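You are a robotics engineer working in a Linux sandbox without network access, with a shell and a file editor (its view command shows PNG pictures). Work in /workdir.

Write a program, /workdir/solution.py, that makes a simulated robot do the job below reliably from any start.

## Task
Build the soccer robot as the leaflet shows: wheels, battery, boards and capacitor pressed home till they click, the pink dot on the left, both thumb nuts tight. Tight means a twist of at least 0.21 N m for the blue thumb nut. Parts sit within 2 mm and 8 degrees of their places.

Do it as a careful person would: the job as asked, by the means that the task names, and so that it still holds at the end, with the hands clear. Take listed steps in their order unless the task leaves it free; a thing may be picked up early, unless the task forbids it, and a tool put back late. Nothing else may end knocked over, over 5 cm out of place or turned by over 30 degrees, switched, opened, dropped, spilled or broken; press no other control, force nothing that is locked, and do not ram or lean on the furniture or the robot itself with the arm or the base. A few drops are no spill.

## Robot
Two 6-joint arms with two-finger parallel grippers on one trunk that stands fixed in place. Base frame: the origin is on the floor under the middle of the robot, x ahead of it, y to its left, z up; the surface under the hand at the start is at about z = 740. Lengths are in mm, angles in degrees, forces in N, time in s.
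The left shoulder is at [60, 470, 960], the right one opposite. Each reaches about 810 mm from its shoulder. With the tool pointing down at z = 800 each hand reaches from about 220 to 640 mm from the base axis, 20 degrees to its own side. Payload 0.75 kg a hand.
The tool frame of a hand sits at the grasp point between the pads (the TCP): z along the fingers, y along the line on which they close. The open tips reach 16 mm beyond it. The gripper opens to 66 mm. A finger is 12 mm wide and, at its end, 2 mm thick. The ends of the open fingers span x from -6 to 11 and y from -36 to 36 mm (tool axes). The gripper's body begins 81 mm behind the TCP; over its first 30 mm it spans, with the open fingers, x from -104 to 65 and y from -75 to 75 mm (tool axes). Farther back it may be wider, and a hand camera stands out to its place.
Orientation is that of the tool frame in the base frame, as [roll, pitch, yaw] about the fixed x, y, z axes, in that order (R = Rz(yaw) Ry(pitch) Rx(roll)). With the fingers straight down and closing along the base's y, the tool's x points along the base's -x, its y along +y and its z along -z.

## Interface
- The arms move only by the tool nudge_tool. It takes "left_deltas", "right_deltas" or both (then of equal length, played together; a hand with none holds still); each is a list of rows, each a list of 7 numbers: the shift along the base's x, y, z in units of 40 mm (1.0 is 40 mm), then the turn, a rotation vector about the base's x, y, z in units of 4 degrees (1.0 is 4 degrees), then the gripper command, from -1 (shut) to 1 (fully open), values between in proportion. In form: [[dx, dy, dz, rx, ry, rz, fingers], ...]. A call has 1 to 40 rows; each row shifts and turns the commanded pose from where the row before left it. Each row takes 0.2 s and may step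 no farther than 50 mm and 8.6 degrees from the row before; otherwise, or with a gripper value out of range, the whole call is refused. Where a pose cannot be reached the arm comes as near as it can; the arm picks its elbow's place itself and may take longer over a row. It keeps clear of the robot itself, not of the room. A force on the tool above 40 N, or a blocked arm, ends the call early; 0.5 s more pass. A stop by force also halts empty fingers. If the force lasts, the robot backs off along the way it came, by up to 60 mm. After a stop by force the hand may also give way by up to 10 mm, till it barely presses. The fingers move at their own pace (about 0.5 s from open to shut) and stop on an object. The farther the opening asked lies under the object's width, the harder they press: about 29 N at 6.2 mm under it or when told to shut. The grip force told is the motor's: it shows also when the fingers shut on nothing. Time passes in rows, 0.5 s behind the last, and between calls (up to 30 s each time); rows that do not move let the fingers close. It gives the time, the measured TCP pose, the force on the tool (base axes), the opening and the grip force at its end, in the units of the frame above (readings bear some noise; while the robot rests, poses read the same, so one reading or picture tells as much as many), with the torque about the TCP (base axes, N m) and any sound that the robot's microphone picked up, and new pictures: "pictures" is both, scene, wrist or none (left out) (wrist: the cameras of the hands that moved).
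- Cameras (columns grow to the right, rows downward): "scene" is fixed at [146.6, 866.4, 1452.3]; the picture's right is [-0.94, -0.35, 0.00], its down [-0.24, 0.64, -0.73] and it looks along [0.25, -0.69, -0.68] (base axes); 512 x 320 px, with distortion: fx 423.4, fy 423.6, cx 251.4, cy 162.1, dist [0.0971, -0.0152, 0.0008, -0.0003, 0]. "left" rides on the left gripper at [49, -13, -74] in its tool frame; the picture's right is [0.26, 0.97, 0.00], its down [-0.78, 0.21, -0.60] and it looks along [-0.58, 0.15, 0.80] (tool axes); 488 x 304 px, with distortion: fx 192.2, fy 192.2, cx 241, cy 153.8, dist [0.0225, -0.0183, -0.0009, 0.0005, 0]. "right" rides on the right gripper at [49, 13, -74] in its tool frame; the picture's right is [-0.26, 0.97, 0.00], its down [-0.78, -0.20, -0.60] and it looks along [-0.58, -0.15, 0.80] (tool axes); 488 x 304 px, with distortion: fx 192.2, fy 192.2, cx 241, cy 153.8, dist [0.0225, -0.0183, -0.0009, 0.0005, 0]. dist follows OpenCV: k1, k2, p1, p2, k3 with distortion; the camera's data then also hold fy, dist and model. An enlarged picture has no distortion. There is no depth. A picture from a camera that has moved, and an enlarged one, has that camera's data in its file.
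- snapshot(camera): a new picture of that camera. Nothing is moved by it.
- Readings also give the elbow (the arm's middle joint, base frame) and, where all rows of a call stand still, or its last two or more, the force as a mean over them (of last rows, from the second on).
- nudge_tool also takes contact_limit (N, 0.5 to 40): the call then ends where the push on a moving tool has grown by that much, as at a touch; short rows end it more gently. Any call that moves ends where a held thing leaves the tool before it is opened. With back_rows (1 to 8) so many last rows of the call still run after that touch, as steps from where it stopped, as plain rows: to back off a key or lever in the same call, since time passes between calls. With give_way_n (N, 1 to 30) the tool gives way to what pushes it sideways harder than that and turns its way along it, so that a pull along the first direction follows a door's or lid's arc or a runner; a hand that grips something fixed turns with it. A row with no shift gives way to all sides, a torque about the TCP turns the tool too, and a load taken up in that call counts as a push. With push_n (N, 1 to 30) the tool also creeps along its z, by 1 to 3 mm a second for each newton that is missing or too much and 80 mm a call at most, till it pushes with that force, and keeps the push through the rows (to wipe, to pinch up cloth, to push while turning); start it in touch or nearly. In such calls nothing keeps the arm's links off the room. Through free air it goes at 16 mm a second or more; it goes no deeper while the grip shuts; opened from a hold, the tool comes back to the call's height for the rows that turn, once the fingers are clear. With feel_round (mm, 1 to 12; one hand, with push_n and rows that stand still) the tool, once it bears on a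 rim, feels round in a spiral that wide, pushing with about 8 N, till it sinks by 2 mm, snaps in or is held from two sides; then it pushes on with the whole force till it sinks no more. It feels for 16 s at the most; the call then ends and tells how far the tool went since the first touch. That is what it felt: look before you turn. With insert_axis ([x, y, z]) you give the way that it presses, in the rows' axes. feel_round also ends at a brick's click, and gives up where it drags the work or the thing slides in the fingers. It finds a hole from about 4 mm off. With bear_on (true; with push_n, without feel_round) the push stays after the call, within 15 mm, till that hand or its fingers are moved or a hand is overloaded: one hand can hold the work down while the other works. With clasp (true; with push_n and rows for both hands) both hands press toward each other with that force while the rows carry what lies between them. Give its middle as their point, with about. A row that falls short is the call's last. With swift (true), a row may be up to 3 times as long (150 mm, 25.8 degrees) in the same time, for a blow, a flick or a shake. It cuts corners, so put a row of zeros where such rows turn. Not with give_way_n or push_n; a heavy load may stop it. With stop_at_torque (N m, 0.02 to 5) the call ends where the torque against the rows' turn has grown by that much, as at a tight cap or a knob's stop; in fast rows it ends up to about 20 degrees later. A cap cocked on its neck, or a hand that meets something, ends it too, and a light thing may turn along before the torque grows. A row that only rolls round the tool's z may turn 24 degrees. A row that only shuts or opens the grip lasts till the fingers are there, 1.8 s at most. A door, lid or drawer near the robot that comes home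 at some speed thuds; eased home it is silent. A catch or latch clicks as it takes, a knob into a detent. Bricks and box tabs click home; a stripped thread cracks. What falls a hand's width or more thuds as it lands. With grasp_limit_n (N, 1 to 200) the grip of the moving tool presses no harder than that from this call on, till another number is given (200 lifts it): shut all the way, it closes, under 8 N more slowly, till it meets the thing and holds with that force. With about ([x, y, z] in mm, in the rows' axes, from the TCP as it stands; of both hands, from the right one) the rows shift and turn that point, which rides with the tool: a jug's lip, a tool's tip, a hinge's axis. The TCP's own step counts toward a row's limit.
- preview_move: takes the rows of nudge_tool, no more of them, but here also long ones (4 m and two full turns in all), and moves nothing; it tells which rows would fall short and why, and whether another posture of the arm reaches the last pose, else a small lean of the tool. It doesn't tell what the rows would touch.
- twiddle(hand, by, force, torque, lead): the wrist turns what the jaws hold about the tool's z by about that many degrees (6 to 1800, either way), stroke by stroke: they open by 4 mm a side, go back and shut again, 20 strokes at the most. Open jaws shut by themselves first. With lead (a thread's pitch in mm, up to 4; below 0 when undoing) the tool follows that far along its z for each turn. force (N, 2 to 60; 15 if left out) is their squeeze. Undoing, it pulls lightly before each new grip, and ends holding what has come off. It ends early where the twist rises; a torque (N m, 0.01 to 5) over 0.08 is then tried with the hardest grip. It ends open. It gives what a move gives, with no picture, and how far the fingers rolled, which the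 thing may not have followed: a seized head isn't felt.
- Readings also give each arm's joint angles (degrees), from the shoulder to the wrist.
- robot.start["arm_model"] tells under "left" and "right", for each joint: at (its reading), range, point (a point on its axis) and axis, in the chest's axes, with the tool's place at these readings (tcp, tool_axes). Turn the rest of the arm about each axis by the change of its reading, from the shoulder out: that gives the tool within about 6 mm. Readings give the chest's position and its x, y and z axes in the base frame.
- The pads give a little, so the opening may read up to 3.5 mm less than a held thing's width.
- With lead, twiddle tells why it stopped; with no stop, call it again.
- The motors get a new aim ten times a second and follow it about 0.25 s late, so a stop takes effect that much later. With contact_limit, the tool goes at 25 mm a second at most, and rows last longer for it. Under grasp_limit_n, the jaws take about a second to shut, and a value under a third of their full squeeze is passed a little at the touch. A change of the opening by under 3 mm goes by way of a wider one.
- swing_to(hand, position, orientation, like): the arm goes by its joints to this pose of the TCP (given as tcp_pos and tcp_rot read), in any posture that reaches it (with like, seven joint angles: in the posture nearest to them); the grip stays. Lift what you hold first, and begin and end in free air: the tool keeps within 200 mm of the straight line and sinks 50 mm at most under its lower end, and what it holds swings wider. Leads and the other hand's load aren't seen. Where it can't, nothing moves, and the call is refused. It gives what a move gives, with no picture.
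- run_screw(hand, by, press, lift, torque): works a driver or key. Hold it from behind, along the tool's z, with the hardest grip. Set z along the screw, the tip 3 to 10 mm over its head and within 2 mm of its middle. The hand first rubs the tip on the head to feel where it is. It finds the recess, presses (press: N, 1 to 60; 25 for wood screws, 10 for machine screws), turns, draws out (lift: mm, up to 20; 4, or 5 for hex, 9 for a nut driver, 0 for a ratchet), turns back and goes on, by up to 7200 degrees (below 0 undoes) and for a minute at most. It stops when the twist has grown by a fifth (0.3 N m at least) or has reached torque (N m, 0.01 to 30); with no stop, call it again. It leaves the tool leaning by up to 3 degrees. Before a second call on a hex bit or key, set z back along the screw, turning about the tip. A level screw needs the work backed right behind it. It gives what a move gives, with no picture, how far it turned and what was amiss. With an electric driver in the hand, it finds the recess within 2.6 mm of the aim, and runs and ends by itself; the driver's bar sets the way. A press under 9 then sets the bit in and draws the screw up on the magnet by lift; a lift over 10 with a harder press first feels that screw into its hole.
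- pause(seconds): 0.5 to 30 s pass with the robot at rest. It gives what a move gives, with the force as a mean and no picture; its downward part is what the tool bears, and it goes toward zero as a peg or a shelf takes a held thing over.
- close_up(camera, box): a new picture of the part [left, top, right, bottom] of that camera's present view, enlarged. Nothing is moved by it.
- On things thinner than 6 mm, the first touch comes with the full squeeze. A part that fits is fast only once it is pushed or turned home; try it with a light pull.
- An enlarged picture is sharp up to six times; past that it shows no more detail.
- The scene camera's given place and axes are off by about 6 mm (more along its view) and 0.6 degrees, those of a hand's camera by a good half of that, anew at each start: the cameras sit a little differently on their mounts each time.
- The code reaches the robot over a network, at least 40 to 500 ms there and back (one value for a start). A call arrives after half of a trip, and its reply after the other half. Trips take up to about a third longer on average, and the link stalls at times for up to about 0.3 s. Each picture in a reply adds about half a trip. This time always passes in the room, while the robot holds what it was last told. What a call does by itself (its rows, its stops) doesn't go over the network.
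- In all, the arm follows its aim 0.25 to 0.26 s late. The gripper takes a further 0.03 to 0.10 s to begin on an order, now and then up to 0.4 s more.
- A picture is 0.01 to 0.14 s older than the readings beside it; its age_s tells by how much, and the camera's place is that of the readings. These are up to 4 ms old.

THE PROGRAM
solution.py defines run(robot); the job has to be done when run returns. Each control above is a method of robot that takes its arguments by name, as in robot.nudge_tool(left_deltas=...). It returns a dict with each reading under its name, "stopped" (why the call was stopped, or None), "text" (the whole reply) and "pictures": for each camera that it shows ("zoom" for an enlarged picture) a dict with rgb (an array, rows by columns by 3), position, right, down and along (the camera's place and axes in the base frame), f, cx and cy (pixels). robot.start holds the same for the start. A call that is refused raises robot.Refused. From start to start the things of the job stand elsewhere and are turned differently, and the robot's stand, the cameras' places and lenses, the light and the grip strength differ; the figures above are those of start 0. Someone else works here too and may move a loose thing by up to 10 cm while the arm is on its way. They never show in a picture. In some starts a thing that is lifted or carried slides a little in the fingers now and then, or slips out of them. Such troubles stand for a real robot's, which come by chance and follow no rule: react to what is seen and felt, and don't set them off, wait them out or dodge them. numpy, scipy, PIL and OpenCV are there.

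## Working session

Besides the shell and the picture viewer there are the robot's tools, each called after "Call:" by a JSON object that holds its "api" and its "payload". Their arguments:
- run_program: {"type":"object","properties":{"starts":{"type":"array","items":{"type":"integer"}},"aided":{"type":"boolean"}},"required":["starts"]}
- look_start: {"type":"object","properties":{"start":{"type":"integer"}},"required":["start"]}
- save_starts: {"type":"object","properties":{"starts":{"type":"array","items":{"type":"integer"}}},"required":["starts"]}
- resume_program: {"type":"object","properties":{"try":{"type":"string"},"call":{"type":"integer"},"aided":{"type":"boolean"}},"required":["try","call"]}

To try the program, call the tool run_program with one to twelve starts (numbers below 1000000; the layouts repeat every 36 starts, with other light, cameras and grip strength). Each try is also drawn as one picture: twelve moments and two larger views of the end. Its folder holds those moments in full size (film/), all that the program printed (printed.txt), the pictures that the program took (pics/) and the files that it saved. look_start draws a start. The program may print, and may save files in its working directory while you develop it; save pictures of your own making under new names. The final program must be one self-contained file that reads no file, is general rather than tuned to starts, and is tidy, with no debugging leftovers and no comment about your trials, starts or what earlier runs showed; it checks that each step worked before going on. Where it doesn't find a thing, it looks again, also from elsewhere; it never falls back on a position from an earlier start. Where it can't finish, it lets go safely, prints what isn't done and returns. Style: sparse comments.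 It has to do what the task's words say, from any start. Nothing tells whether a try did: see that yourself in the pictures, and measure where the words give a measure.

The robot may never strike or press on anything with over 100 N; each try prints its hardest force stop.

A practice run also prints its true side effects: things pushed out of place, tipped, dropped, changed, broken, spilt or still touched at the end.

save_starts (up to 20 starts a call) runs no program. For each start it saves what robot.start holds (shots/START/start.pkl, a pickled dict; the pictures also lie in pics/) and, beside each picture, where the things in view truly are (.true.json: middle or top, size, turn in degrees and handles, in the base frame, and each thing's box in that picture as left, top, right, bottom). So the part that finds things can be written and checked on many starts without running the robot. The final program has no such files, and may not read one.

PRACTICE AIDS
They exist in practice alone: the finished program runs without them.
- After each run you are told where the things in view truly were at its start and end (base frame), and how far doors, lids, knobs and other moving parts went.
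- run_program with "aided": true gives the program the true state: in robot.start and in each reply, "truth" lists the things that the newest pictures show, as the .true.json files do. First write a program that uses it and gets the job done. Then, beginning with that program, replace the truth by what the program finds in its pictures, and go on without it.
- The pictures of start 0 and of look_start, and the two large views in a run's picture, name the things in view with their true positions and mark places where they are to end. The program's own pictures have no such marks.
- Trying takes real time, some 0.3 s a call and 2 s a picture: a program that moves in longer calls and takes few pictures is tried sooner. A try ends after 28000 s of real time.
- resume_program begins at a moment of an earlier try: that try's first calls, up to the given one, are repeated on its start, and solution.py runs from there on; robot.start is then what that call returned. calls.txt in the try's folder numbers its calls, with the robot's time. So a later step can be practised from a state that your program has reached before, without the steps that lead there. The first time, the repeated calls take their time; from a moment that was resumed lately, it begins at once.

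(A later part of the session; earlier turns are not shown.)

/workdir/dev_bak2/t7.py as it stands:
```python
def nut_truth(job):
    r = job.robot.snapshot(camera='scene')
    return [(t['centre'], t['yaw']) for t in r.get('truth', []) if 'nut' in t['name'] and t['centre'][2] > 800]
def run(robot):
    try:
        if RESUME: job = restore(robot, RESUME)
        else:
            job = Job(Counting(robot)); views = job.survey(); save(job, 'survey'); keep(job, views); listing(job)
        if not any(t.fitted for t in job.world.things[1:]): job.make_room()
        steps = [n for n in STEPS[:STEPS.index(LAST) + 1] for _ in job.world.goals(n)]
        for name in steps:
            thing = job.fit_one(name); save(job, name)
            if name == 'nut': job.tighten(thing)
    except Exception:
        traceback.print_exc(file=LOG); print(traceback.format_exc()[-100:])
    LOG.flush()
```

```bash
cd /workdir; sed -n '620,$p' dev/job.py; cat dev/t7.py dev/trace.py
```

```text
        trouble = Trouble('it takes too many tries')
        for _ in range(tries):
            try:
                if done():
                    return
                step()
            except Missing:
                raise
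            except (Trouble, self.robot.Refused) as error:
                trouble = error
                try:
                    self.recover(error)
                except (Trouble, self.robot.Refused):
                    continue
        if not done():
            raise trouble

    def advance(self):
        """Make one move toward the first step of the leaflet that is not done."""
        slack = [t for t in self.world.things if t.fitted and t.kind.name == 'nut' and not t.tightened]
        if slack and not self.world.carried:
            return self.tighten(slack[0])
        self.carry_out(self.next_way(next(name for name in STEPS if self.world.goals(name))))

    def undone(self):
        """What is still to be done, one entry for each part."""
        todo = ['fit the ' + name for name in STEPS for _ in self.world.goals(name)]
        return todo + ['tighten the nut'] * (len(RODS) - sum(t.tightened for t in self.world.things))

    def build(self):
        while self.undone():
            left = len(self.undone())
            self.persist(self.advance, lambda: len(self.undone()) < left, 20)
            trace('step', self)

    def make_room(self):
        """Set aside the parts that the growing robot would run into or hem in."""
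        world, todo = self.world, hemmed_in(self.world)
        trace('note', 'HEMMED', *[(t.kind.name, t.centre) for t in todo])

        def step():
            arm = next((a for a in self.arms.values() if a.held), None)
            way = set_down(world, arm.held, arm.hold) if arm else aside(world, todo.pop())
            if way.thing:
                self.carry_out(way)
        self.persist(step, lambda: not todo and not world.carried, 4 + len(todo))

    # ---- tightening

    def close_on(self, arm, nut, start, fix):
        """Look how high the nut stands and bring the open fingers round it. Gives its frame for this arm, and the new fix."""
        view = arm.look(box_round(nut, margin=40))
        fix = next(f for f in (self.sight(view, fix, nut)[0], fix) if f is not None)
        T, share, _ = self.find(view, nut, (1, 1, 2, .3, .3, .1), 4, fix @ nut.T, fix)
        if share < 0.4:
            T = fix @ nut.T
        nut.T = nut.T @ pose(Z * apply(inv(fix @ nut.T), T[:3, 3]))
        base = pose(T[:3, 3], nut.T[:3, :3])
        arm.settle(base @ start, 1.5, tries=1)
        if np.linalg.norm(arm.miss(base @ start)[:3]) > 3:
            trace('note', 'anchoring', arm.miss(base @ start))
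            arm.anchor()
            arm.settle(base @ start, 1.5, tries=2)
        return base, fix

    def wring(self, arm, base, start, span, idle):
        """Turn on in short steps. Gives the angle turned, the greatest twist and whether the pads rode over the nut's corners."""
        angle, widths, twists, slipped = 0, [arm.width], [0], False
        while angle < span and max(twists) < FIRM and arm.width > widths[0] - 1.6:
            angle += 7.5 if twists[-1] < SEATED else 3.75
            arm.follow([arm.aim(base @ spin(Z, -angle) @ start)], free=False)
            self.check(arm)
            twists.append(arm.reply[arm.side + '_ft_torque'][2] - idle)
            widths.append(arm.width)
            if max(twists) > SEATED and (arm.width > min(widths) + 0.5 or arm.width < widths[0] - 1.3):
                span, slipped = min(span, angle + 30), True
        trace('note', 'wrung', angle, np.ptp(widths), slipped, arm.reply[arm.side + '_grip_force'], (100 * np.array(twists)).round().astype(int))
        return angle, max(twists), slipped

    def tighten(self, nut):
        """Run the nut down its rod, stroke by stroke, and turn on till it holds against a good twist."""
        side, start, span = turning_stroke(self.world, nut)
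        arm, fix, heights, idle, resisted = self.arms[side], EYE, [], [0.06], 0
        trace('note', 'stroke', side, span, start[:3, 2])
        self.rest(self.arms[OTHER[side]])
        arm.grip = opened(28, 10) / 33 - 1
        self.travel(arm, pose(Z * 25) @ nut.T @ start)
        arm.line(nut.T @ start, pace=6)
        while resisted < (3 if nut.twist > TIGHT + 0.05 else 6):
            base, fix = self.close_on(arm, nut, start, fix)
            heights.append(apply(inv(self.world.chassis.T), nut.T[:3, 3])[2] - NUT_SEAT)
            if len(heights) > 70 or not resisted and len(heights) * span > 1400 and heights[-1] > heights[-int(1400 / span)] - 1.2:
                nut.fitted, nut.exit = heights[-1] < 3, (Z, 24)
                raise Trouble('the nut does not run down its thread')
            before = arm.miss(base @ start)
            arm.fingers(0, grasp_limit_n=200 if heights[-1] < 1.1 else 15)
            if abs(arm.width - 26.3) > 2.5:
                self.back_off(arm)
                self.verify(nut, Goal(nut.T, Z, 10), [arm], False)
                raise Trouble('the nut is not in the grip')
            if heights[-1] < 1.1:
                angle, twist, slipped = self.wring(arm, base, start, span, np.median(idle))
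                nut.twist, resisted = max(nut.twist, twist), resisted + (1.5 if twist >= FIRM else slipped)
            else:
                angle = span
                arm.follow([arm.aim(base @ spin(Z, -a, -Z * a / 360) @ start) for a in np.arange(7.5, span + 1, 7.5)], free=False)
                self.check(arm)
                idle.append(np.clip(arm.reply[side + '_ft_torque'][2], 0.03, 0.2))
            trace('note', 'turned', '%.2f' % heights[-1], before, arm.force, arm.reply[side + '_ft_torque'], arm.width, nut_truth(self))
            arm.fingers(opened(28, 10), grasp_limit_n=200)
            arm.follow([arm.aim(base @ spin(Z, -a, -Z * angle / 360) @ start) for a in np.linspace(angle, 0, int(angle / 8) + 2)[1:]])
            self.check(arm)
        nut.tightened = True
        self.back_off(arm)

    # ---- getting to know the arms

    def view_pose(self, arm, point, yaw, tilt, roll, distance):
        """A tool pose that shows the point in the part of the picture that the fingers leave free."""
        out = point - SHOULDER[arm.side]
        R = turn(Z * (np.degrees(np.arctan2(out[1], out[0])) + yaw)) @ turn(-Y * tilt) @ DOWN @ turn(Z * roll)
        return pose(point - R @ apply(arm.camera, unit((0, -0.5, 1)) * distance), R)

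    def overview(self, side, spot):
        arm = self.arms[side]
        self.rest(self.arms[OTHER[side]])
        arm.grip = 1.
        self.travel(arm, overview_pose(side, spot))
        arm.send([arm.cmd])
        if arm.mount is arm.nominal:
            view = View(self.robot.close_up(camera=side, box=[120, 60, 360, 210])['pictures']['zoom'], arm.nominal)
            view.on_table = False
            T, share, cov = fit([view], fingers_shape(arm.width), EYE, slack=(5, 5, 5, .35, .35, .35), reach=8)
            trace('mount', view, [(fingers_shape(arm.width), T)], [], share, T, EYE, cov)
            if share > 0.6:
                arm.mount = inv(T) @ arm.nominal
        return arm.panorama()

    def gauge(self, view, sights, guess, rough):
        """Add this sight of the chassis to those by which the arms' errors are known."""
        chassis, arm = self.world.chassis, view.arm
        others = [(fingers_shape(round(view.width, 1)), arm.place(view).tool)]
        T, share, cov = chassis.T, 0, None
        for a in (0, 6, -6, 12, -12) if rough else (0,):
            start = nudged(chassis.T, np.r_[0, 0, 0, 0, 0, a], chassis.centre)
            T, share, cov = max((T, share, cov), fit([view], chassis.kind.shape, start, others, (20, 20, 20, 4, 4, 4), 8, 45), key=lambda f: f[1])
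            if share > 0.7:
                break
        trace('calib', view, [(chassis.kind.shape, T)], others, share, T, chassis.T, spread((9,) * 6) if cov is None else cov)
        if share > 0.55:
            sights.append((arm, view.q, inv(view.T) @ T, cov))
            chassis.T = calibrate(list(self.arms.values()), sights, chassis.T, guess)

    def calibrate(self, views, first):
        chassis, sights = self.world.chassis, []
        guess = chassis.T = pose((*chassis.T[:2, 3], TABLE + PLATE), turn(Z * rotvec(chassis.T)[2]))
        self.gauge(first, sights, guess, True)
        for arm in sorted(self.arms.values(), key=lambda a: a is not first.arm):
            self.rest(self.arms[OTHER[arm.side]])
            for wish in ((0, 20, 0), (30, 40, 0), (0, 55, 30), (-30, 40, 0), (0, 25, -100), (0, 30, 140)):
                poses = (self.view_pose(arm, chassis.centre, wish[0] * f, wish[1] + more, wish[2], 270) for more in (0, 10, 20, 30) for f in (1, 0.6))
                G = next((G for G in poses if strain(ik(arm.side, G)) < 6), None)
                if G is not None:
                    self.travel(arm, G)
                    arm.send([arm.cmd])
                    rough = sum(s[0] is arm for s in sights) < 2
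                    self.gauge(arm.look(box_round(chassis, margin=25 if rough else 0)), sights, guess, rough)
            if sum(s[0] is arm for s in sights) < 2:
                raise Trouble('the %s camera does not make out the chassis' % arm.side)
        for view in views:
            if view is not first and tinted(view.arm.place(view), box_round(chassis), 'finger').sum() < 3:
                self.gauge(view, sights, guess, False)
        for view in views:
            view.arm.place(view)

    def survey(self):
        """Look the table over, learn the arms' errors from the chassis and find the parts."""
        world, views = self.world, []
        for spots in (OVERVIEWS[:7], OVERVIEWS[7:]):
            views += [self.overview(side, spot) for side in SIDES for spot in spots]
            if world.chassis is None:
                first, T = spot_chassis(views)
                if first is None:
                    continue
                world.chassis = Thing(KINDS['chassis'], T)
                world.things, world.chassis.fitted = [world.chassis], True
                self.calibrate(views, first)
                world.meeting_point = np.array([50 + 0.6 * world.chassis.T[0, 3], 0, 950.])
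            world.things = [world.chassis]
            for name, (count, *_) in MARKS.items():
                world.things += detect(views, world.things, name, count)
            world.clutter, world.bare = carve(views, world.things)
            if not any(world.missing(name) for name in MARKS):
                break
        if world.chassis is None:
            raise Trouble('the chassis is nowhere to be seen')
        return views
def nut_truth(job):
    return ''
def run(robot):
    try:
        if RESUME: job = restore(robot, RESUME)
        else:
            job = Job(Counting(robot)); views = job.survey(); save(job, 'survey'); keep(job, views); listing(job); del views
        if not any(t.fitted for t in job.world.things[1:]): job.make_room()
        job.build()
        for arm in job.arms.values(): job.rest(arm)
        trace('note', 'FINISHED', *['%.2f' % t.twist for t in job.world.things if t.tightened])
    except Enough: pass
    except Exception:
        traceback.print_exc(file=LOG); print(traceback.format_exc()[-100:])
    LOG.flush()


import pickle, time, traceback
np.set_printoptions(precision=1, suppress=True, linewidth=200)
LOG = open('log.txt', 'w'); CLOCK = [0., 0]; JOINTS = open('joints.pkl', 'wb')
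def fmt(a):
    if isinstance(a, (float, np.floating)): return '%.1f' % a
    return str(a)
def overlay(view, things, others, text):
    im = (255 * (view.rgb[..., ::-1] / 255.) ** 0.7).astype(np.uint8)
    for i, (shape, T) in enumerate(things):
        e = Edges(view, shape, T, list(others) + things[:i] + things[i + 1:], gap=4, most=1500)
        if not len(e.P): continue
        _, uv, _, off, q = e.search(T, 2., 1.)
        for p, o, qq in zip(uv, off, q):
            x, y = p.round().astype(int); im[y, x] = (0, 255, 0) if qq > .25 and abs(o) < 1.3 else (0, 0, 255)
    cv2.putText(im, text, (3, 13), 0, 0.45, (0, 255, 255), 1)
    return im
def shape_name(shape):
    return next((k.name for k in KINDS.values() if k.shape is shape), None) or next((('palm', s) for s in SIDES if palm(s) is shape), None) or ('fingers', 2 * shape.hi[1] - 54)
TRUTH = []
WORDS = dict(motor='motor', solenoid='solenoid', deck='deck', bar='marker', spacer='spacer', wheel='wheel', battery='battery', red='red driver', blue='blue control', capacitor='capacitor', nut='nut')
def true_of(shape, T):
    p = apply(T, shape.mid); word = WORDS.get(shape_name(shape), '?')
    c = [t for t in TRUTH if word in t['name'] and 'centre' in t and np.linalg.norm(t['centre'] - p) < 40]
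    return 'T%d,%d,%d' % tuple(min(c, key=lambda t: np.linalg.norm(t['centre'] - p))['centre']) + ' E%.0f,%.0f,%.0f' % tuple(p) if c else ''
class Enough(BaseException): pass
BEGUN, TROUBLES = [], []
def trace(tag, *a):
    BEGUN.append(time.time()); del BEGUN[1:]
    if tag == 'note' and a[0] == 'TROUBLE': TROUBLES.append(1)
    if len(TROUBLES) >= MOST or time.time() - BEGUN[0] > CAP * 60: print(CLOCK[0], 'ENOUGH', *a[:2] * (tag == 'note'), file=LOG); raise Enough()
    if tag == 'reply':
        arm, r = a; CLOCK[0] = r['clock']
        extra = [l for l in r.get('text', '').splitlines() if not l.startswith(('left_', 'right_', 'clock', 'chest')) and 'joints allow' not in l and 'stops so far' not in l]
        if extra and r['clock'] > 0: print('%.0f   ~' % CLOCK[0], ' | '.join(extra)[:300], file=LOG)
    elif tag == 'seed': pass
    elif tag == 'step':
        save(a[0], str(len(a[0].undone())))
        if LAST != 'all' and not a[0].world.goals(LAST): raise Enough()
    elif tag == 'joints':
        arm, start, path, commands, free = a
        pickle.dump(dict(t=CLOCK[0], side=arm.side, start=start, path=np.array(path), commands=np.array(commands), free=free, q=arm.q, band=arm.band(arm.q), force=arm.force, held=arm.held and arm.held.kind.name), JOINTS); JOINTS.flush()
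    elif tag == 'note' or tag == 'route':
        if tag == 'note' or a[1] < 0: print('%.0f' % CLOCK[0], *[tag] * (tag == 'route'), *map(fmt, a), file=LOG)
    else:
        view, things, others, share, T, T0, cov = a; n = CLOCK[1] = CLOCK[1] + 1; mid = things[0][0].mid
        print('%.0f #%d' % (CLOCK[0], n), tag, '%.2f' % share, 'moved', apply(T, mid) - apply(T0, mid), rotvec(T[:3, :3] @ T0[:3, :3].T), 'sd', np.sqrt(np.diag(cov)).max().round(2), true_of(*things[0]), file=LOG)
        pickle.dump(dict(tag=tag, rgb=cv2.imencode('.jpg', view.rgb, [1, 97])[1], f=view.f, c=view.c, T=view.T, tool=getattr(view, 'tool', None), on_table=view.on_table, share=share, T0=T0,
                         things=[(shape_name(s), U) for s, U in things], others=[(shape_name(s), U) for s, U in others]), open('f%03d.pkl' % n, 'wb'))
    LOG.flush()
class Counting:
    def __init__(s, robot, n=0): s.robot, s.n = robot, n
    def __getattr__(s, name):
        f = getattr(s.robot, name)
        if name in ('start', 'Refused'): return f
        def call(**k):
            s.n += 1; r = f(**k)
            if r.get('truth') and r.get('pictures'): TRUTH[:] = r['truth']
            return r
        return call
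def save(job, name):
    w = job.world; ix = lambda t: t and w.things.index(t)
    import resource; trace('note', 'SAVED', name, 'call', job.robot.n, 'min %.0f cpu %.0f rss %d' % ((time.time() - BEGUN[0]) / 60, time.process_time(), resource.getrusage(0).ru_maxrss // 1024))
    pickle.dump(dict(n=job.robot.n, arms={s: {k: v for k, v in vars(a).items() if k not in ('robot', 'reply', 'held', 'hold')} for s, a in job.arms.items()},
                     things=[(t.kind.name, {k: v for k, v in vars(t).items() if k not in ('kind', 'failed')}) for t in w.things],
                     world={k: v for k, v in vars(w).items() if k not in ('things', 'chassis', 'carried')}), open('s%04d.pkl' % job.robot.n, 'wb'))
def restore(robot, path):
    d = pickle.load(open(path, 'rb')); job = Job.__new__(Job); job.robot = Counting(robot, d['n']); w = job.world = World(); job.arms = {}; job.searches = []
    for s in SIDES:
        a = job.arms[s] = Arm.__new__(Arm); a.adrift = False; a.way_out = None; vars(a).update(d['arms'][s]); a.robot, a.reply, a.held, a.hold = job.robot, robot.start, None, None
    CLOCK[0] = robot.start['clock']
    for name, v in d['things']:
        t = Thing(KINDS[name], None); vars(t).update(v); w.things.append(t)
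        if name == 'chassis': w.chassis = t
    for t in w.things:
        if t.fitted and t is not w.chassis: t.T = min((w.chassis.T @ g.T for g in goals_of(t.kind.name)), key=lambda T: np.linalg.norm(T[:3, 3] - t.T[:3, 3]))
    vars(w).update(d['world']); w.last_seen = d['world'].get('last_seen', {})
    return job
import glob
def which(robot):
    for f in glob.glob('/workdir/shots/*/start.pkl'):
        if np.allclose(pickle.load(open(f, 'rb'))['pictures']['left']['f'], robot.start['pictures']['left']['f'], 0, 1e-6) and robot.start['left_tcp_pos'] == pickle.load(open(f, 'rb'))['left_tcp_pos']: return int(f.split('/')[-2])
def keep(job, views, name='views.pkl'):
    pickle.dump(dict(views=[dict(rgb=cv2.imencode('.jpg', v.rgb, [1, 97])[1], f=v.f, c=v.c, q=v.q, side=v.arm.side, width=v.width) for v in views], n=job.robot.n), open(name, 'wb'))
def listing(job):
    trace('note', 'THINGS', *['%s %d@%d,%d,%d' % (t.kind.name, 100 * t.surety, *t.centre) for t in job.world.things], 'clutter', len(job.world.clutter))
```

```bash
cd /workdir; cat dev/plan.py
```

```text
# ---------------------------------------------------------------- choosing grips, handovers and ways

SIDES = ('left', 'right')
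OTHER = {'left': 'right', 'right': 'left'}
STANDOFF = 50.
BODY = np.array([(x, y, z) for x, z in ((168, 770), (168, 795), (168, 820), (160, 840), (140, 848), (115, 848)) for y in range(-400, 401, 16)] +
                [(*p, z) for s in SIDES for p in polygon(100, 24) + SHOULDER[s][:2] for z in range(740, 900, 30)])
Hold = namedtuple('Hold', 'cost side grip width part')
Goal = namedtuple('Goal', 'T way stroke final', defaults=[True])
Way = namedtuple('Way', 'cost thing hold goal taker')
NO_HOLD, NO_WAY = Hold(np.inf, *[None] * 4), Way(np.inf, *[None] * 4)
# At the edge of reach a part may be taken askew, or left a little off its seat and pressed home afterwards.
OFF_PICK = [((0, 0, 0, 0, 0, a), 3 + abs(a) / 5) for a in (12, -12, 24, -24)] + [
    ((0, 0, abs(a) / 4, x * a, y * a, 0), 4 + abs(a) / 4) for a in (10, -10, 18, -18) for x, y in polygon(1, 8)[:4]]
OFF_GOAL = {'motor': [((0, 0, up, 0, 0, 0), 1 + up / 2) for up in (3, 6, 9, 12)],
            **{name: [((0, 0, 0, 0, 0, a), 3 + abs(a)) for a in (2, -2, 4, -4, 6, -6)] for name in ('red', 'blue')}}


@lru_cache(None)
def palm(side):
    s, eye = Shape(), -13 if side == 'left' else 13
    for box in ((-25, 25, -78, 78, -101, -67), (17, 68, eye - 14, eye + 14, -95, -64), (-113, -17, -27, 27, -139, -89),
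                (-39, 43, -39, 39, -240, -98)):
        s.box(*box, 'finger')
    return s.done()


@lru_cache(None)
def gripper(side, width):
    """The room that a hand takes, a little enlarged behind the fingers."""
    s = Shape()
    for k in (1, -1):
        s.hull(finger_points(width, k), 'finger')
        s.box(-29, 34, k * (width / 2 + 3), k * (width / 2 + 30.5), -86, -41, 'finger')
    for corners in palm(side).corners:
        s.hull(corners, 'finger')
    s.done()
    points = s.outline(s.mid, 3.)[0]
    s.points = np.vstack([s.tips, points[points[:, 2] > -15], thin(points, 14)])
    return s


def opened(width, extra=14):
    return int(min(66, width + extra))


def clearance(shape, T, points):
    p = T[:3, :3].T @ points.T - (T[:3, 3] @ T[:3, :3] + shape.mid)[:, None]
    p = p[:, (np.abs(p) < (shape.hi - shape.mid + 12)[:, None]).all(0)]
    return min(12., shape.gaps(p.T + shape.mid).min()) if p.size else 12.


def limb_gap(side, q, points):
    """Distance of the points from the forearm and the upper arm."""
    joints, gap = chain(side, q)[0], np.inf
    for a, b in ((joints[1], joints[2]), (joints[2], joints[4])):
        s = np.clip((points - a) @ (b - a) / ((b - a) @ (b - a)), 0, 1)
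        gap = min(gap, np.linalg.norm(points - a - s[:, None] * (b - a), axis=1).min(initial=np.inf) - 45)
    return gap


def arms_gap(a, qa, b, qb, hands=True):
    gap = np.inf
    for (s, q), (t, r) in (((a, qa), (b, qb)), ((b, qb), (a, qa))):
        hand = apply(fk(s, q), gripper(s, 66).points)
        joints = chain(s, q)[0]
        gap = min(gap, limb_gap(t, r, hand), limb_gap(t, r, np.linspace(joints[2], joints[4], 8)) - 45)
        if hands:
            gap = min(gap, 3 * clearance(gripper(t, 66), fk(t, r), hand) - 6)
    return gap


def strain(q):
    """How awkward each posture is; infinite near the end of a joint's travel or a singular wrist."""
    head, lift, elbow, roll, pitch, spin_ = np.moveaxis(q, -1, 0)
    ok = (elbow > 21) & (elbow < 150) & (lift < 68.6) & (lift > -45) & (np.abs(head) < 110) & (np.abs(roll) < 155)
    ok &= (pitch > 8) & (pitch < 118) & (np.abs(spin_) < 165)
    over = np.maximum([44 - elbow, 34 - pitch, np.abs(roll) - 90, np.abs(spin_) - 135, elbow - 125, lift - 60], 0)
    return np.where(ok, np.tensordot(1 / np.square([13., 14, 60, 30, 15, 6]), over ** 2, 1), np.inf)


def raised(side, q, lift, draw):
    """The first three joint angles with the wrist lifted and drawn toward the shoulder."""
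    wrist = chain(side, q)[0][4] - SHOULDER[side]
    wrist += Z * lift - unit(wrist * (1, 1, 0)) * min(draw, np.hypot(*wrist[:2]) - 220)
    wrist[:2] *= min(1, np.sqrt(595 ** 2 - wrist[2] ** 2) / np.hypot(*wrist[:2]))
    return ik(side, pose(SHOULDER[side] + wrist + HAND * Z))[:3]


def back(G, distance):
    return G @ pose((0, 0, -distance))


class Station:
    """The ways in which one hand can take a part where it lies, or put it on its goal."""

    def __init__(self, world, side, thing, goal=None, hold=None, askew=False, stride=1, away=None):
        kind = thing.kind
        self.side, self.goal, self.cache, self.least = side, goal, {}, 1.2 if hold is None else -0.5
        self.grips, self.widths, costs = (kind.grips, kind.widths, kind.costs) if hold is None else (
            hold.grip[None], [hold.width], np.zeros(1))
        T = thing.T if goal is None else goal.T
        changes = [((0,) * 6, 0), *((OFF_GOAL.get(kind.name, ()) if goal else () if kind.round else OFF_PICK) if askew else ())]
        self.parts = np.vstack([nudged(T, np.array(c, float), apply(T, kind.shape.mid)) @ kind.same[::stride] for c, _ in changes])
        self.G = G = self.parts @ self.grips[:, None]
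        costs = costs[:, None] + np.repeat([extra for _, extra in changes], len(kind.same[::stride]))
        for failed in (h.grip for h in thing.failed if h.side == side):
            costs[(np.abs(self.grips - failed)[:, :3] / (9, .4, .3, 12)).max((1, 2)) < 1] += 5
        way, stroke = thing.exit if goal is None else goal[1:3]
        self.path = [G, back(G, 20), back(G, STANDOFF if goal is None else 30), pose(way * stroke / 2) @ G, pose(way * (stroke + 8)) @ G]
        postures = [ik(side, self.path[k]) for k in (0, 2, 4)]
        cost = np.max([strain(q) for q in postures], 0) + costs
        cost[np.ptp(postures, axis=0).max(-1) > 70] = np.inf
        along = np.degrees(np.arccos(np.clip(-G[..., :3, 2] @ way, -1, 1)))
        sight = np.degrees(np.arccos(np.clip(G[..., 2, :3] @ (0.55, 0, -0.83), -1, 1)))
        cost += (along / 45) ** 2 * (1 if goal else 0.5) + (np.maximum(sight - 45, 0) / 30) ** 2
        for width in set(self.widths):
            k = np.equal(self.widths, width)
            low = (G[k][..., 2, :3] @ gripper(side, opened(width)).tips.T).min(-1) + G[k][..., 2, 3] - TABLE
            cost[k] += np.where(low < self.least, np.inf, np.maximum(3 - low, 0) / 2)
        self.rough = cost
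        self.bound = cost.min(1)
        self.room = lambda: world.near(away or thing, T, goal is None)

    def crowding(self, g, s):
        hand = gripper(self.side, opened(self.widths[g], 14 if self.goal is None else 5))
        if callable(self.room):
            self.room = self.room()
        solid, vague, tall = self.room
        gap, doubt = 12., 12.
        for k, poses in enumerate(self.path[:3] if self.goal is None else self.path):
            gap = min(gap, clearance(hand, poses[g, s], solid))
            if gap < self.least:
                return np.inf
            doubt = min(doubt, clearance(hand, poses[g, s], vague))
        doubt = min(doubt, limb_gap(self.side, ik(self.side, self.G[g, s]), tall))
        return max(4.5 - gap, 0) * 0.7 + max(4 - doubt, 0) * 0.8

    def best(self, g):
        if g not in self.cache:
            cost, which = np.inf, 0
            for s in np.argsort(self.rough[g])[:24]:
                if self.rough[g, s] >= cost:
                    break
                cost, which = min((cost, which), (self.rough[g, s] + self.crowding(g, s), s))
            self.cache[g] = Hold(cost, self.side, self.grips[g], self.widths[g], self.parts[which])
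        return self.cache[g]

    def holds(self, most=120):
        found = []
        for g in np.argsort(self.bound):
            if len(found) >= most or not np.isfinite(self.bound[g]):
                break
            if np.isfinite(self.best(g).cost):
                found.append(self.best(g))
        return sorted(found, key=lambda h: h.cost)


def direct(pick, place, limit=np.inf):
    """The best grip that serves both stations, with the cost of both."""
    found = NO_HOLD
    bound = pick.bound + place.bound
    for g in np.argsort(bound):
        if bound[g] >= min(found.cost, limit):
            break
        if np.isfinite(place.best(g).cost) and pick.best(g).cost + place.best(g).cost < found.cost:
            found = pick.best(g)._replace(cost=pick.best(g).cost + place.best(g).cost)
    return found


def hands_gap(giver, taker):
    """Room between two hands on one part, also while the one comes and the other goes."""
    a, b = gripper(giver.side, opened(giver.width, 9)), gripper(taker.side, opened(taker.width))
    gap = 12.
    for out, in_ in ((0, 0), (0, 12), (12, 0), (0, 30), (30, 0)):
        T = inv(back(giver.grip, out)) @ back(taker.grip, in_)
        gap = min(gap, clearance(b, T, a.points))
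        if gap < 2.5:
            break
        gap = min(gap, clearance(a, inv(T), b.points))
    return gap


TURNS = np.array([pose(R=R) for R in Rot.random(2500, random_state=1).as_matrix()])


def meeting(world, kind, giver, taker, check=False):
    """Cost and pose of the part at which both hands reach it best."""
    T = np.vstack([pose(world.meeting_point + (dx, 0, 0)) @ TURNS @ pose(-kind.shape.mid) for dx in (0, 50)])
    cost = np.repeat([0, 0.5], len(TURNS))
    for h in (giver, taker):
        G = T @ h.grip
        q, far = ik(h.side, G), ik(h.side, back(G, STANDOFF))
        cost = cost + np.maximum(strain(q), strain(far)) + (1 + G[:, 2, 2]) ** 2 + np.where(np.abs(q - far).max(1) > 50, np.inf, 0)
    solid = thin(np.vstack(world.around(world.meeting_point, 400, world.carried)), 8) if check else None
    for k in np.argsort(cost)[:25]:
        if not np.isfinite(cost[k]):
            break
        G = [T[k] @ h.grip for h in (giver, taker)]
        if arms_gap(giver.side, ik(giver.side, G[0]), taker.side, ik(taker.side, G[1]), False) > 15 and (not check or all(
                clearance(gripper(h.side, 66), back(g, d), solid) > 10 for h, g in zip((giver, taker), G) for d in (0, STANDOFF))):
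            return cost[k], T[k]
    return np.inf, None


def handover(world, kind, givers, takers, limit=np.inf, enough=6):
    """The cheapest pair of holds between which the part can change hands: cost, giver, taker."""
    found, tried = (np.inf, None, None), 0
    turns = kind.same[::max(1, len(kind.same) // 20)]
    for cost, a, b in sorted(((a.cost + b.cost, a, b) for a in givers for b in takers if a.side != b.side), key=lambda c: c[0]):
        if cost + 5 >= min(found[0], limit) or tried >= enough:
            break
        grips = [g for g in turns @ b.grip if g[:3, 2] @ a.grip[:3, 2] < 0.75]
        gaps = [hands_gap(a, b._replace(grip=g)) for g in grips]
        for k in np.argsort(gaps)[::-1][:3]:
            if gaps[k] >= 2.5:
                taker = b._replace(grip=grips[k])
                total = cost + 5 + max(8 - gaps[k], 0) * 0.6 + meeting(world, kind, a, taker)[0] / 2
                tried += np.isfinite(total)
                if total < found[0]:
                    found = total, a, taker
    return found


@lru_cache(None)
def free_holds(kind, side):
    """A spread of holds that a hand can take on the part in mid-air."""
    order = np.lexsort((np.random.default_rng(0).random(len(kind.costs)), kind.costs // 1.5))
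    return [Hold(kind.costs[g], side, kind.grips[g], kind.widths[g], None) for g in order
            if clearance(gripper(side, opened(kind.widths[g])), kind.grips[g], kind.points) > 2.5]


def two_handovers(world, kind, starts, ends):
    found = np.inf, None, None
    for side in SIDES:
        first, last = ([h for h in holds if h.side != side][:25] for holds in (starts, ends))
        wins = 0
        for between in free_holds(kind, side)[:400] if first and last else ():
            onward = handover(world, kind, [between._replace(cost=0)], last, enough=1)[0]
            if np.isfinite(onward):
                way = handover(world, kind, first, [between._replace(cost=between.cost + onward + 2)], enough=1)
                found = min(found, way, key=lambda w: w[0])
                wins += np.isfinite(way[0])
            if wins >= 5:
                break
    return found


def goals_of(name):
    """Where parts of a kind go in the chassis's frame, the way they come from and how far they slide."""
    def down(x, y, z, stroke):
        return Goal(pose((x, y, z)), Z, stroke)
    if name in ('motor', 'wheel'):
        u = 30 if name == 'motor' else 84.5
        frames = [spin(Z, a) @ spin(Y, 90, (u, 0, 14)) for a in CRADLES]
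        return [Goal(T, Z, 18) if name == 'motor' else Goal(T, T[:3, 2], 10) for T in frames]
    if name in SOCKETS:
        return [down(*SOCKETS[name][:2], DECK_TOP, 9)]
    if name == 'spacer':
        return [down(x, y, DECK_TOP, ROD_TOP - DECK_TOP) for x, y in RODS]
    if name == 'nut':
        return [down(x, y, ROD_TOP - 10, 10) for x, y in RODS]
    return [{'solenoid': down(-48, 0, 0, 9), 'deck': down(0, 0, DECK_TOP, ROD_TOP - DECK_TOP + 4), 'battery': down(5, 0, DECK_TOP, 11),
             'bar': down(5, 0, DECK_TOP + 40, ROD_TOP - DECK_TOP - 40)}[name]]


STEPS = ('solenoid', 'motor', 'wheel', 'deck', 'battery', 'capacitor', 'blue', 'red', 'spacer', 'bar', 'nut')


def misfit(kind, T, goal):
    """Shift of the part's middle and its turn from T to the goal, leaving out turns that change nothing."""
    shift = apply(goal, kind.shape.mid) - apply(T, kind.shape.mid)
    if kind.round:
        a, b = T[:3, 2], goal[:3, 2] * (np.sign(T[:3, 2] @ goal[:3, 2]) if kind.name == 'spacer' else 1)
        return np.r_[shift, unit(np.cross(a, b)) * np.degrees(np.arccos(np.clip(a @ b, -1, 1)))]
    return np.r_[shift, rotvec(goal[:3, :3] @ T[:3, :3].T)]


class Thing:
    def __init__(self, kind, T, slack=(4, 4, 1.5, .5, .5, 5), surety=1.):
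        self.kind, self.T, self.slack, self.surety = kind, T, slack, surety
        self.fitted, self.studied, self.failed, self.exit = False, False, [], (Z, 37)
        self.twist, self.tightened = 0., False

    @property
    def centre(self):
        return apply(self.T, self.kind.shape.mid)


class World:
    """What is known of the table: the parts, and points on whatever else stands there."""

    def __init__(self):
        self.things, self.chassis, self.carried = [], None, None
        self.clutter, self.bare = np.zeros((0, 3)), np.zeros((0, 2))
        self.meeting_point, self.last_seen = None, {}

    def around(self, p, radius, without=None):
        solid = [apply(t.T, t.kind.points) for t in self.things if t is not without and np.linalg.norm(t.centre - p) < radius + 60]
        solid = np.vstack(solid + [BODY])
        return [P[np.linalg.norm(P - p, axis=1) < radius] for P in (solid, self.clutter)]

    def near(self, thing, T, counted):
        """Points on the parts round a part at T (with its own, if counted), on clutter, and on all that is tall."""
        p, size = apply(T, thing.kind.shape.mid), thing.kind.shape.radius
        solid, vague = self.around(p, 260 + size, thing)
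        close = np.linalg.norm(solid - p, axis=1) < size + 22
        solid = np.vstack([solid[close], thin(solid[~close], 6), *[apply(T, thing.kind.points)] * counted])
        tall = np.vstack(self.around(p, 500, thing))
        return solid, vague, thin(tall[tall[:, 2] > TABLE + 50], 15)

    def goals(self, name):
        C = self.chassis.T
        taken = [t.centre for t in self.things if t.fitted and t.kind.name == name]
        goals = [Goal(C @ T, C[:3, :3] @ way, stroke) for T, way, stroke, _ in goals_of(name)]
        return [g for g in goals if all(np.linalg.norm(apply(g.T, KINDS[name].shape.mid) - c) > 25 for c in taken)]

    def free_spots(self, thing, sides):
        """Up to two places on the table with room for the part, within easy reach of these arms."""
        points = thin(np.vstack(self.around(self.chassis.centre, 900, thing)), 6)
        room = cKDTree(points[:, :2]).query(self.bare)[0] - thing.kind.shape.radius
        far = np.max([np.linalg.norm(self.bare - SHOULDER[s][:2], axis=1) for s in sides], 0)
        cost = np.maximum(50 - room, 0) * 2.5 + np.maximum(np.abs(far - 400), 50) + np.where((room < 12) | (far > 660), np.inf, 0)
        spots = []
        while len(spots) < 2 and np.isfinite(cost.min()):
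            spots.append(np.r_[self.bare[cost.argmin()], TABLE])
            cost[np.linalg.norm(self.bare - spots[-1][:2], axis=1) < 70] = np.inf
        return spots

    def lose(self, thing, p):
        self.things.remove(thing)
        self.last_seen[thing.kind.name], self.carried = p, None

    def missing(self, name):
        return len(goals_of(name)) - sum(t.kind.name == name for t in self.things)

    def loose(self, name):
        return [t for t in self.things if t.kind.name == name and not t.fitted]


def by_cost(stations):
    return sorted((h for s in stations for h in s.holds()), key=lambda h: h.cost)


class InHand:
    """Stands in for a station where the part is held already."""

    def __init__(self, hold):
        self.hold, self.side, self.bound = hold._replace(cost=0.), hold.side, np.zeros(1)

    def best(self, g):
        return self.hold

    def holds(self):
        return [self.hold]


def by_table(world, thing, source, places, hold, limit):
    """The best way that sets the part down and takes it up anew."""
    best, kind = NO_WAY, thing.kind
    stride = 1 + len(kind.same) // 25
    for side in SIDES:
        ends = [p for p in places if p.side == side and p.holds(1)]
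        floor = source.bound.min() + min([p.holds(1)[0].cost for p in ends], default=np.inf)
        for spot in world.free_spots(thing, {side, source.side}) if floor + 4 < limit else ():
            for rest, extra in kind.parkings:
                for yaw in range(0, 1 if kind.round and rest[2, 2] > 0.9 else 360, 20):
                    if floor + extra >= min(limit, best.cost):
                        break
                    parked = Thing(kind, spin(Z, yaw, spot) @ rest)
                    goal = Goal(parked.T, Z, 10, False)
                    again = Station(world, side, parked, stride=stride, away=thing)
                    onward = min((direct(again, p, min(limit, best.cost) - extra) for p in ends), key=lambda h: h.cost).cost + extra
                    if np.isfinite(onward):
                        first = direct(source, Station(world, source.side, thing, goal, hold, stride=stride), min(limit, best.cost) - onward)
                        if first.cost + onward < best.cost:
                            best = Way(first.cost + onward, thing, first, goal, None)
    return best


def choose(world, things, goals, hold=None, parking=True):
    """The best next move for one of these parts, or for the one in the hand."""
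    best, kind = NO_WAY, things[0].kind
    for askew in (False, True):
        sources = {t: [InHand(hold)] if hold else [Station(world, s, t, askew=askew) for s in SIDES] for t in things}
        places = [Station(world, s, things[0], goal, None, askew) for goal in goals for s in SIDES]
        for t in things:
            for source in sources[t]:
                for place in [Station(world, hold.side, t, goal, hold, askew) for goal in goals] if hold else places:
                    first = direct(source, place, best.cost) if place.side == source.side else NO_HOLD
                    if first.cost < best.cost:
                        best = Way(first.cost, t, first, place.goal, None)
        for t in sorted(things, key=lambda t: min(s.bound.min() for s in sources[t])):
            for source in sources[t] if parking and best.cost > 8 else ():
                best = min(best, by_table(world, t, source, places, hold, best.cost), key=lambda w: w.cost)
            if best.cost > 8:
                starts, ends = by_cost(sources[t]), by_cost(places)
                cost, giver, taker = handover(world, kind, starts, ends, best.cost)
                if askew and min(cost, best.cost) > 25:
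                    cost, giver, taker = min((cost, giver, taker), two_handovers(world, kind, starts, ends), key=lambda w: w[0])
                if cost < best.cost:
                    best = Way(cost, t, giver, None, taker)
            if np.isfinite(best.cost):
                break
        if best.cost < 15:
            break
    return best


def finished(world, *names):
    """The world as it will be with the parts of these kinds in their places."""
    future = copy(world)
    future.things = world.things + [Thing(KINDS[name], goal.T) for name in names for goal in world.goals(name)]
    return future


def aside(world, thing):
    """The best way to set a part down where it is clear of the growing robot."""
    future = finished(world, 'motor', 'wheel', 'deck')
    places = [Station(world, s, thing, goal) for goal in world.goals(thing.kind.name) for s in SIDES]
    ways = (by_table(future, thing, Station(world, s, thing, askew=True), places, None, np.inf) for s in SIDES)
    return min(ways, key=lambda w: w.cost)


def set_down(world, thing, hold):
    """The easiest way to put the held part on the table, however it then lies."""
    ways = [NO_WAY]
    for spot in finished(world, 'motor', 'wheel').free_spots(thing, [hold.side]):
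        for rest, yaw in itertools.product(thing.kind.rests, range(0, 360, 30)):
            goal = Goal(spin(Z, yaw, spot) @ rest, Z, 10, False)
            cost = Station(world, hold.side, thing, goal, hold, stride=1 + len(thing.kind.same) // 25).best(0).cost
            ways.append(Way(cost + 3 * (rest[2, 2] < 0.9), thing, hold, goal, None))
    best = min(ways, key=lambda w: w.cost)
    if best.thing is None:
        raise Trouble('there is no place to put the %s down' % thing.kind.name)
    return best


def hemmed_in(world):
    """The parts that the growing robot would run into or put out of reach."""
    future = finished(world, 'motor', 'wheel', 'deck')
    future.things = [t for t in future.things if t.fitted or t not in world.things or t.kind.name not in STEPS[:4]]
    lanes = cKDTree(np.vstack([apply(pose(g.way * d) @ g.T, KINDS['wheel'].points) for g in world.goals('wheel') for d in (0, 15, 30, 45)]))
    near = [t for name in ('battery', 'capacitor', 'spacer', 'nut') for t in world.loose(name) if np.linalg.norm(t.centre - world.chassis.centre) < 230]
    return [t for t in near if lanes.query(apply(t.T, t.kind.points))[0].min() < 5 or choose(future, [t], world.goals(t.kind.name)).cost > 20]


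def turning_stroke(world, nut, step=7.5):
    """The hand, its first pose in the nut's frame and the angle for the longest easy clockwise stroke about the nut."""
    centre, best = pose(nut.T[:3, 3] * (1, 1, 0) + Z * (world.chassis.T[2, 3] + NUT_SEAT + 1), world.chassis.T[:3, :3]), (np.inf,)
    solid, vague, _ = world.near(nut, centre, False)
    solid = np.vstack([solid[np.linalg.norm(solid - centre[:3, 3], axis=1) > 6], vague])
    spins = np.array([spin(Z, -a) for a in np.arange(0, 720, step)])
    for side in SIDES:
        for grip in nut.kind.grips[nut.kind.grips[:, 2, 2] < -0.55]:
            G = centre @ spins @ grip
            q = ik(side, G)
            cost = np.maximum(strain(q), strain(ik(side, pose(Z * 30) @ G)))
            for k in np.flatnonzero(np.isfinite(cost[:48])):
                if clearance(gripper(side, 38), G[k], solid) < 1.5:
                    cost[k::48] = np.inf
            jump = np.abs(np.diff(q, axis=0)).max(1) > 25
            for n in (4, 6, 8, 10, 12, 16, 20, 24):
                for k in range(48):
                    total = cost[k:k + n + 1].max() + 60 / n + 4 * (1 + grip[2, 2]) + (np.inf if jump[k:k + n].any() else 0)
                    best = min(best, (total, side, spins[k] @ pose(-Z) @ grip, n * step), key=lambda b: b[0])
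    if not np.isfinite(best[0]):
        raise Trouble('no hand can turn the nut')
    return best[1:]
```

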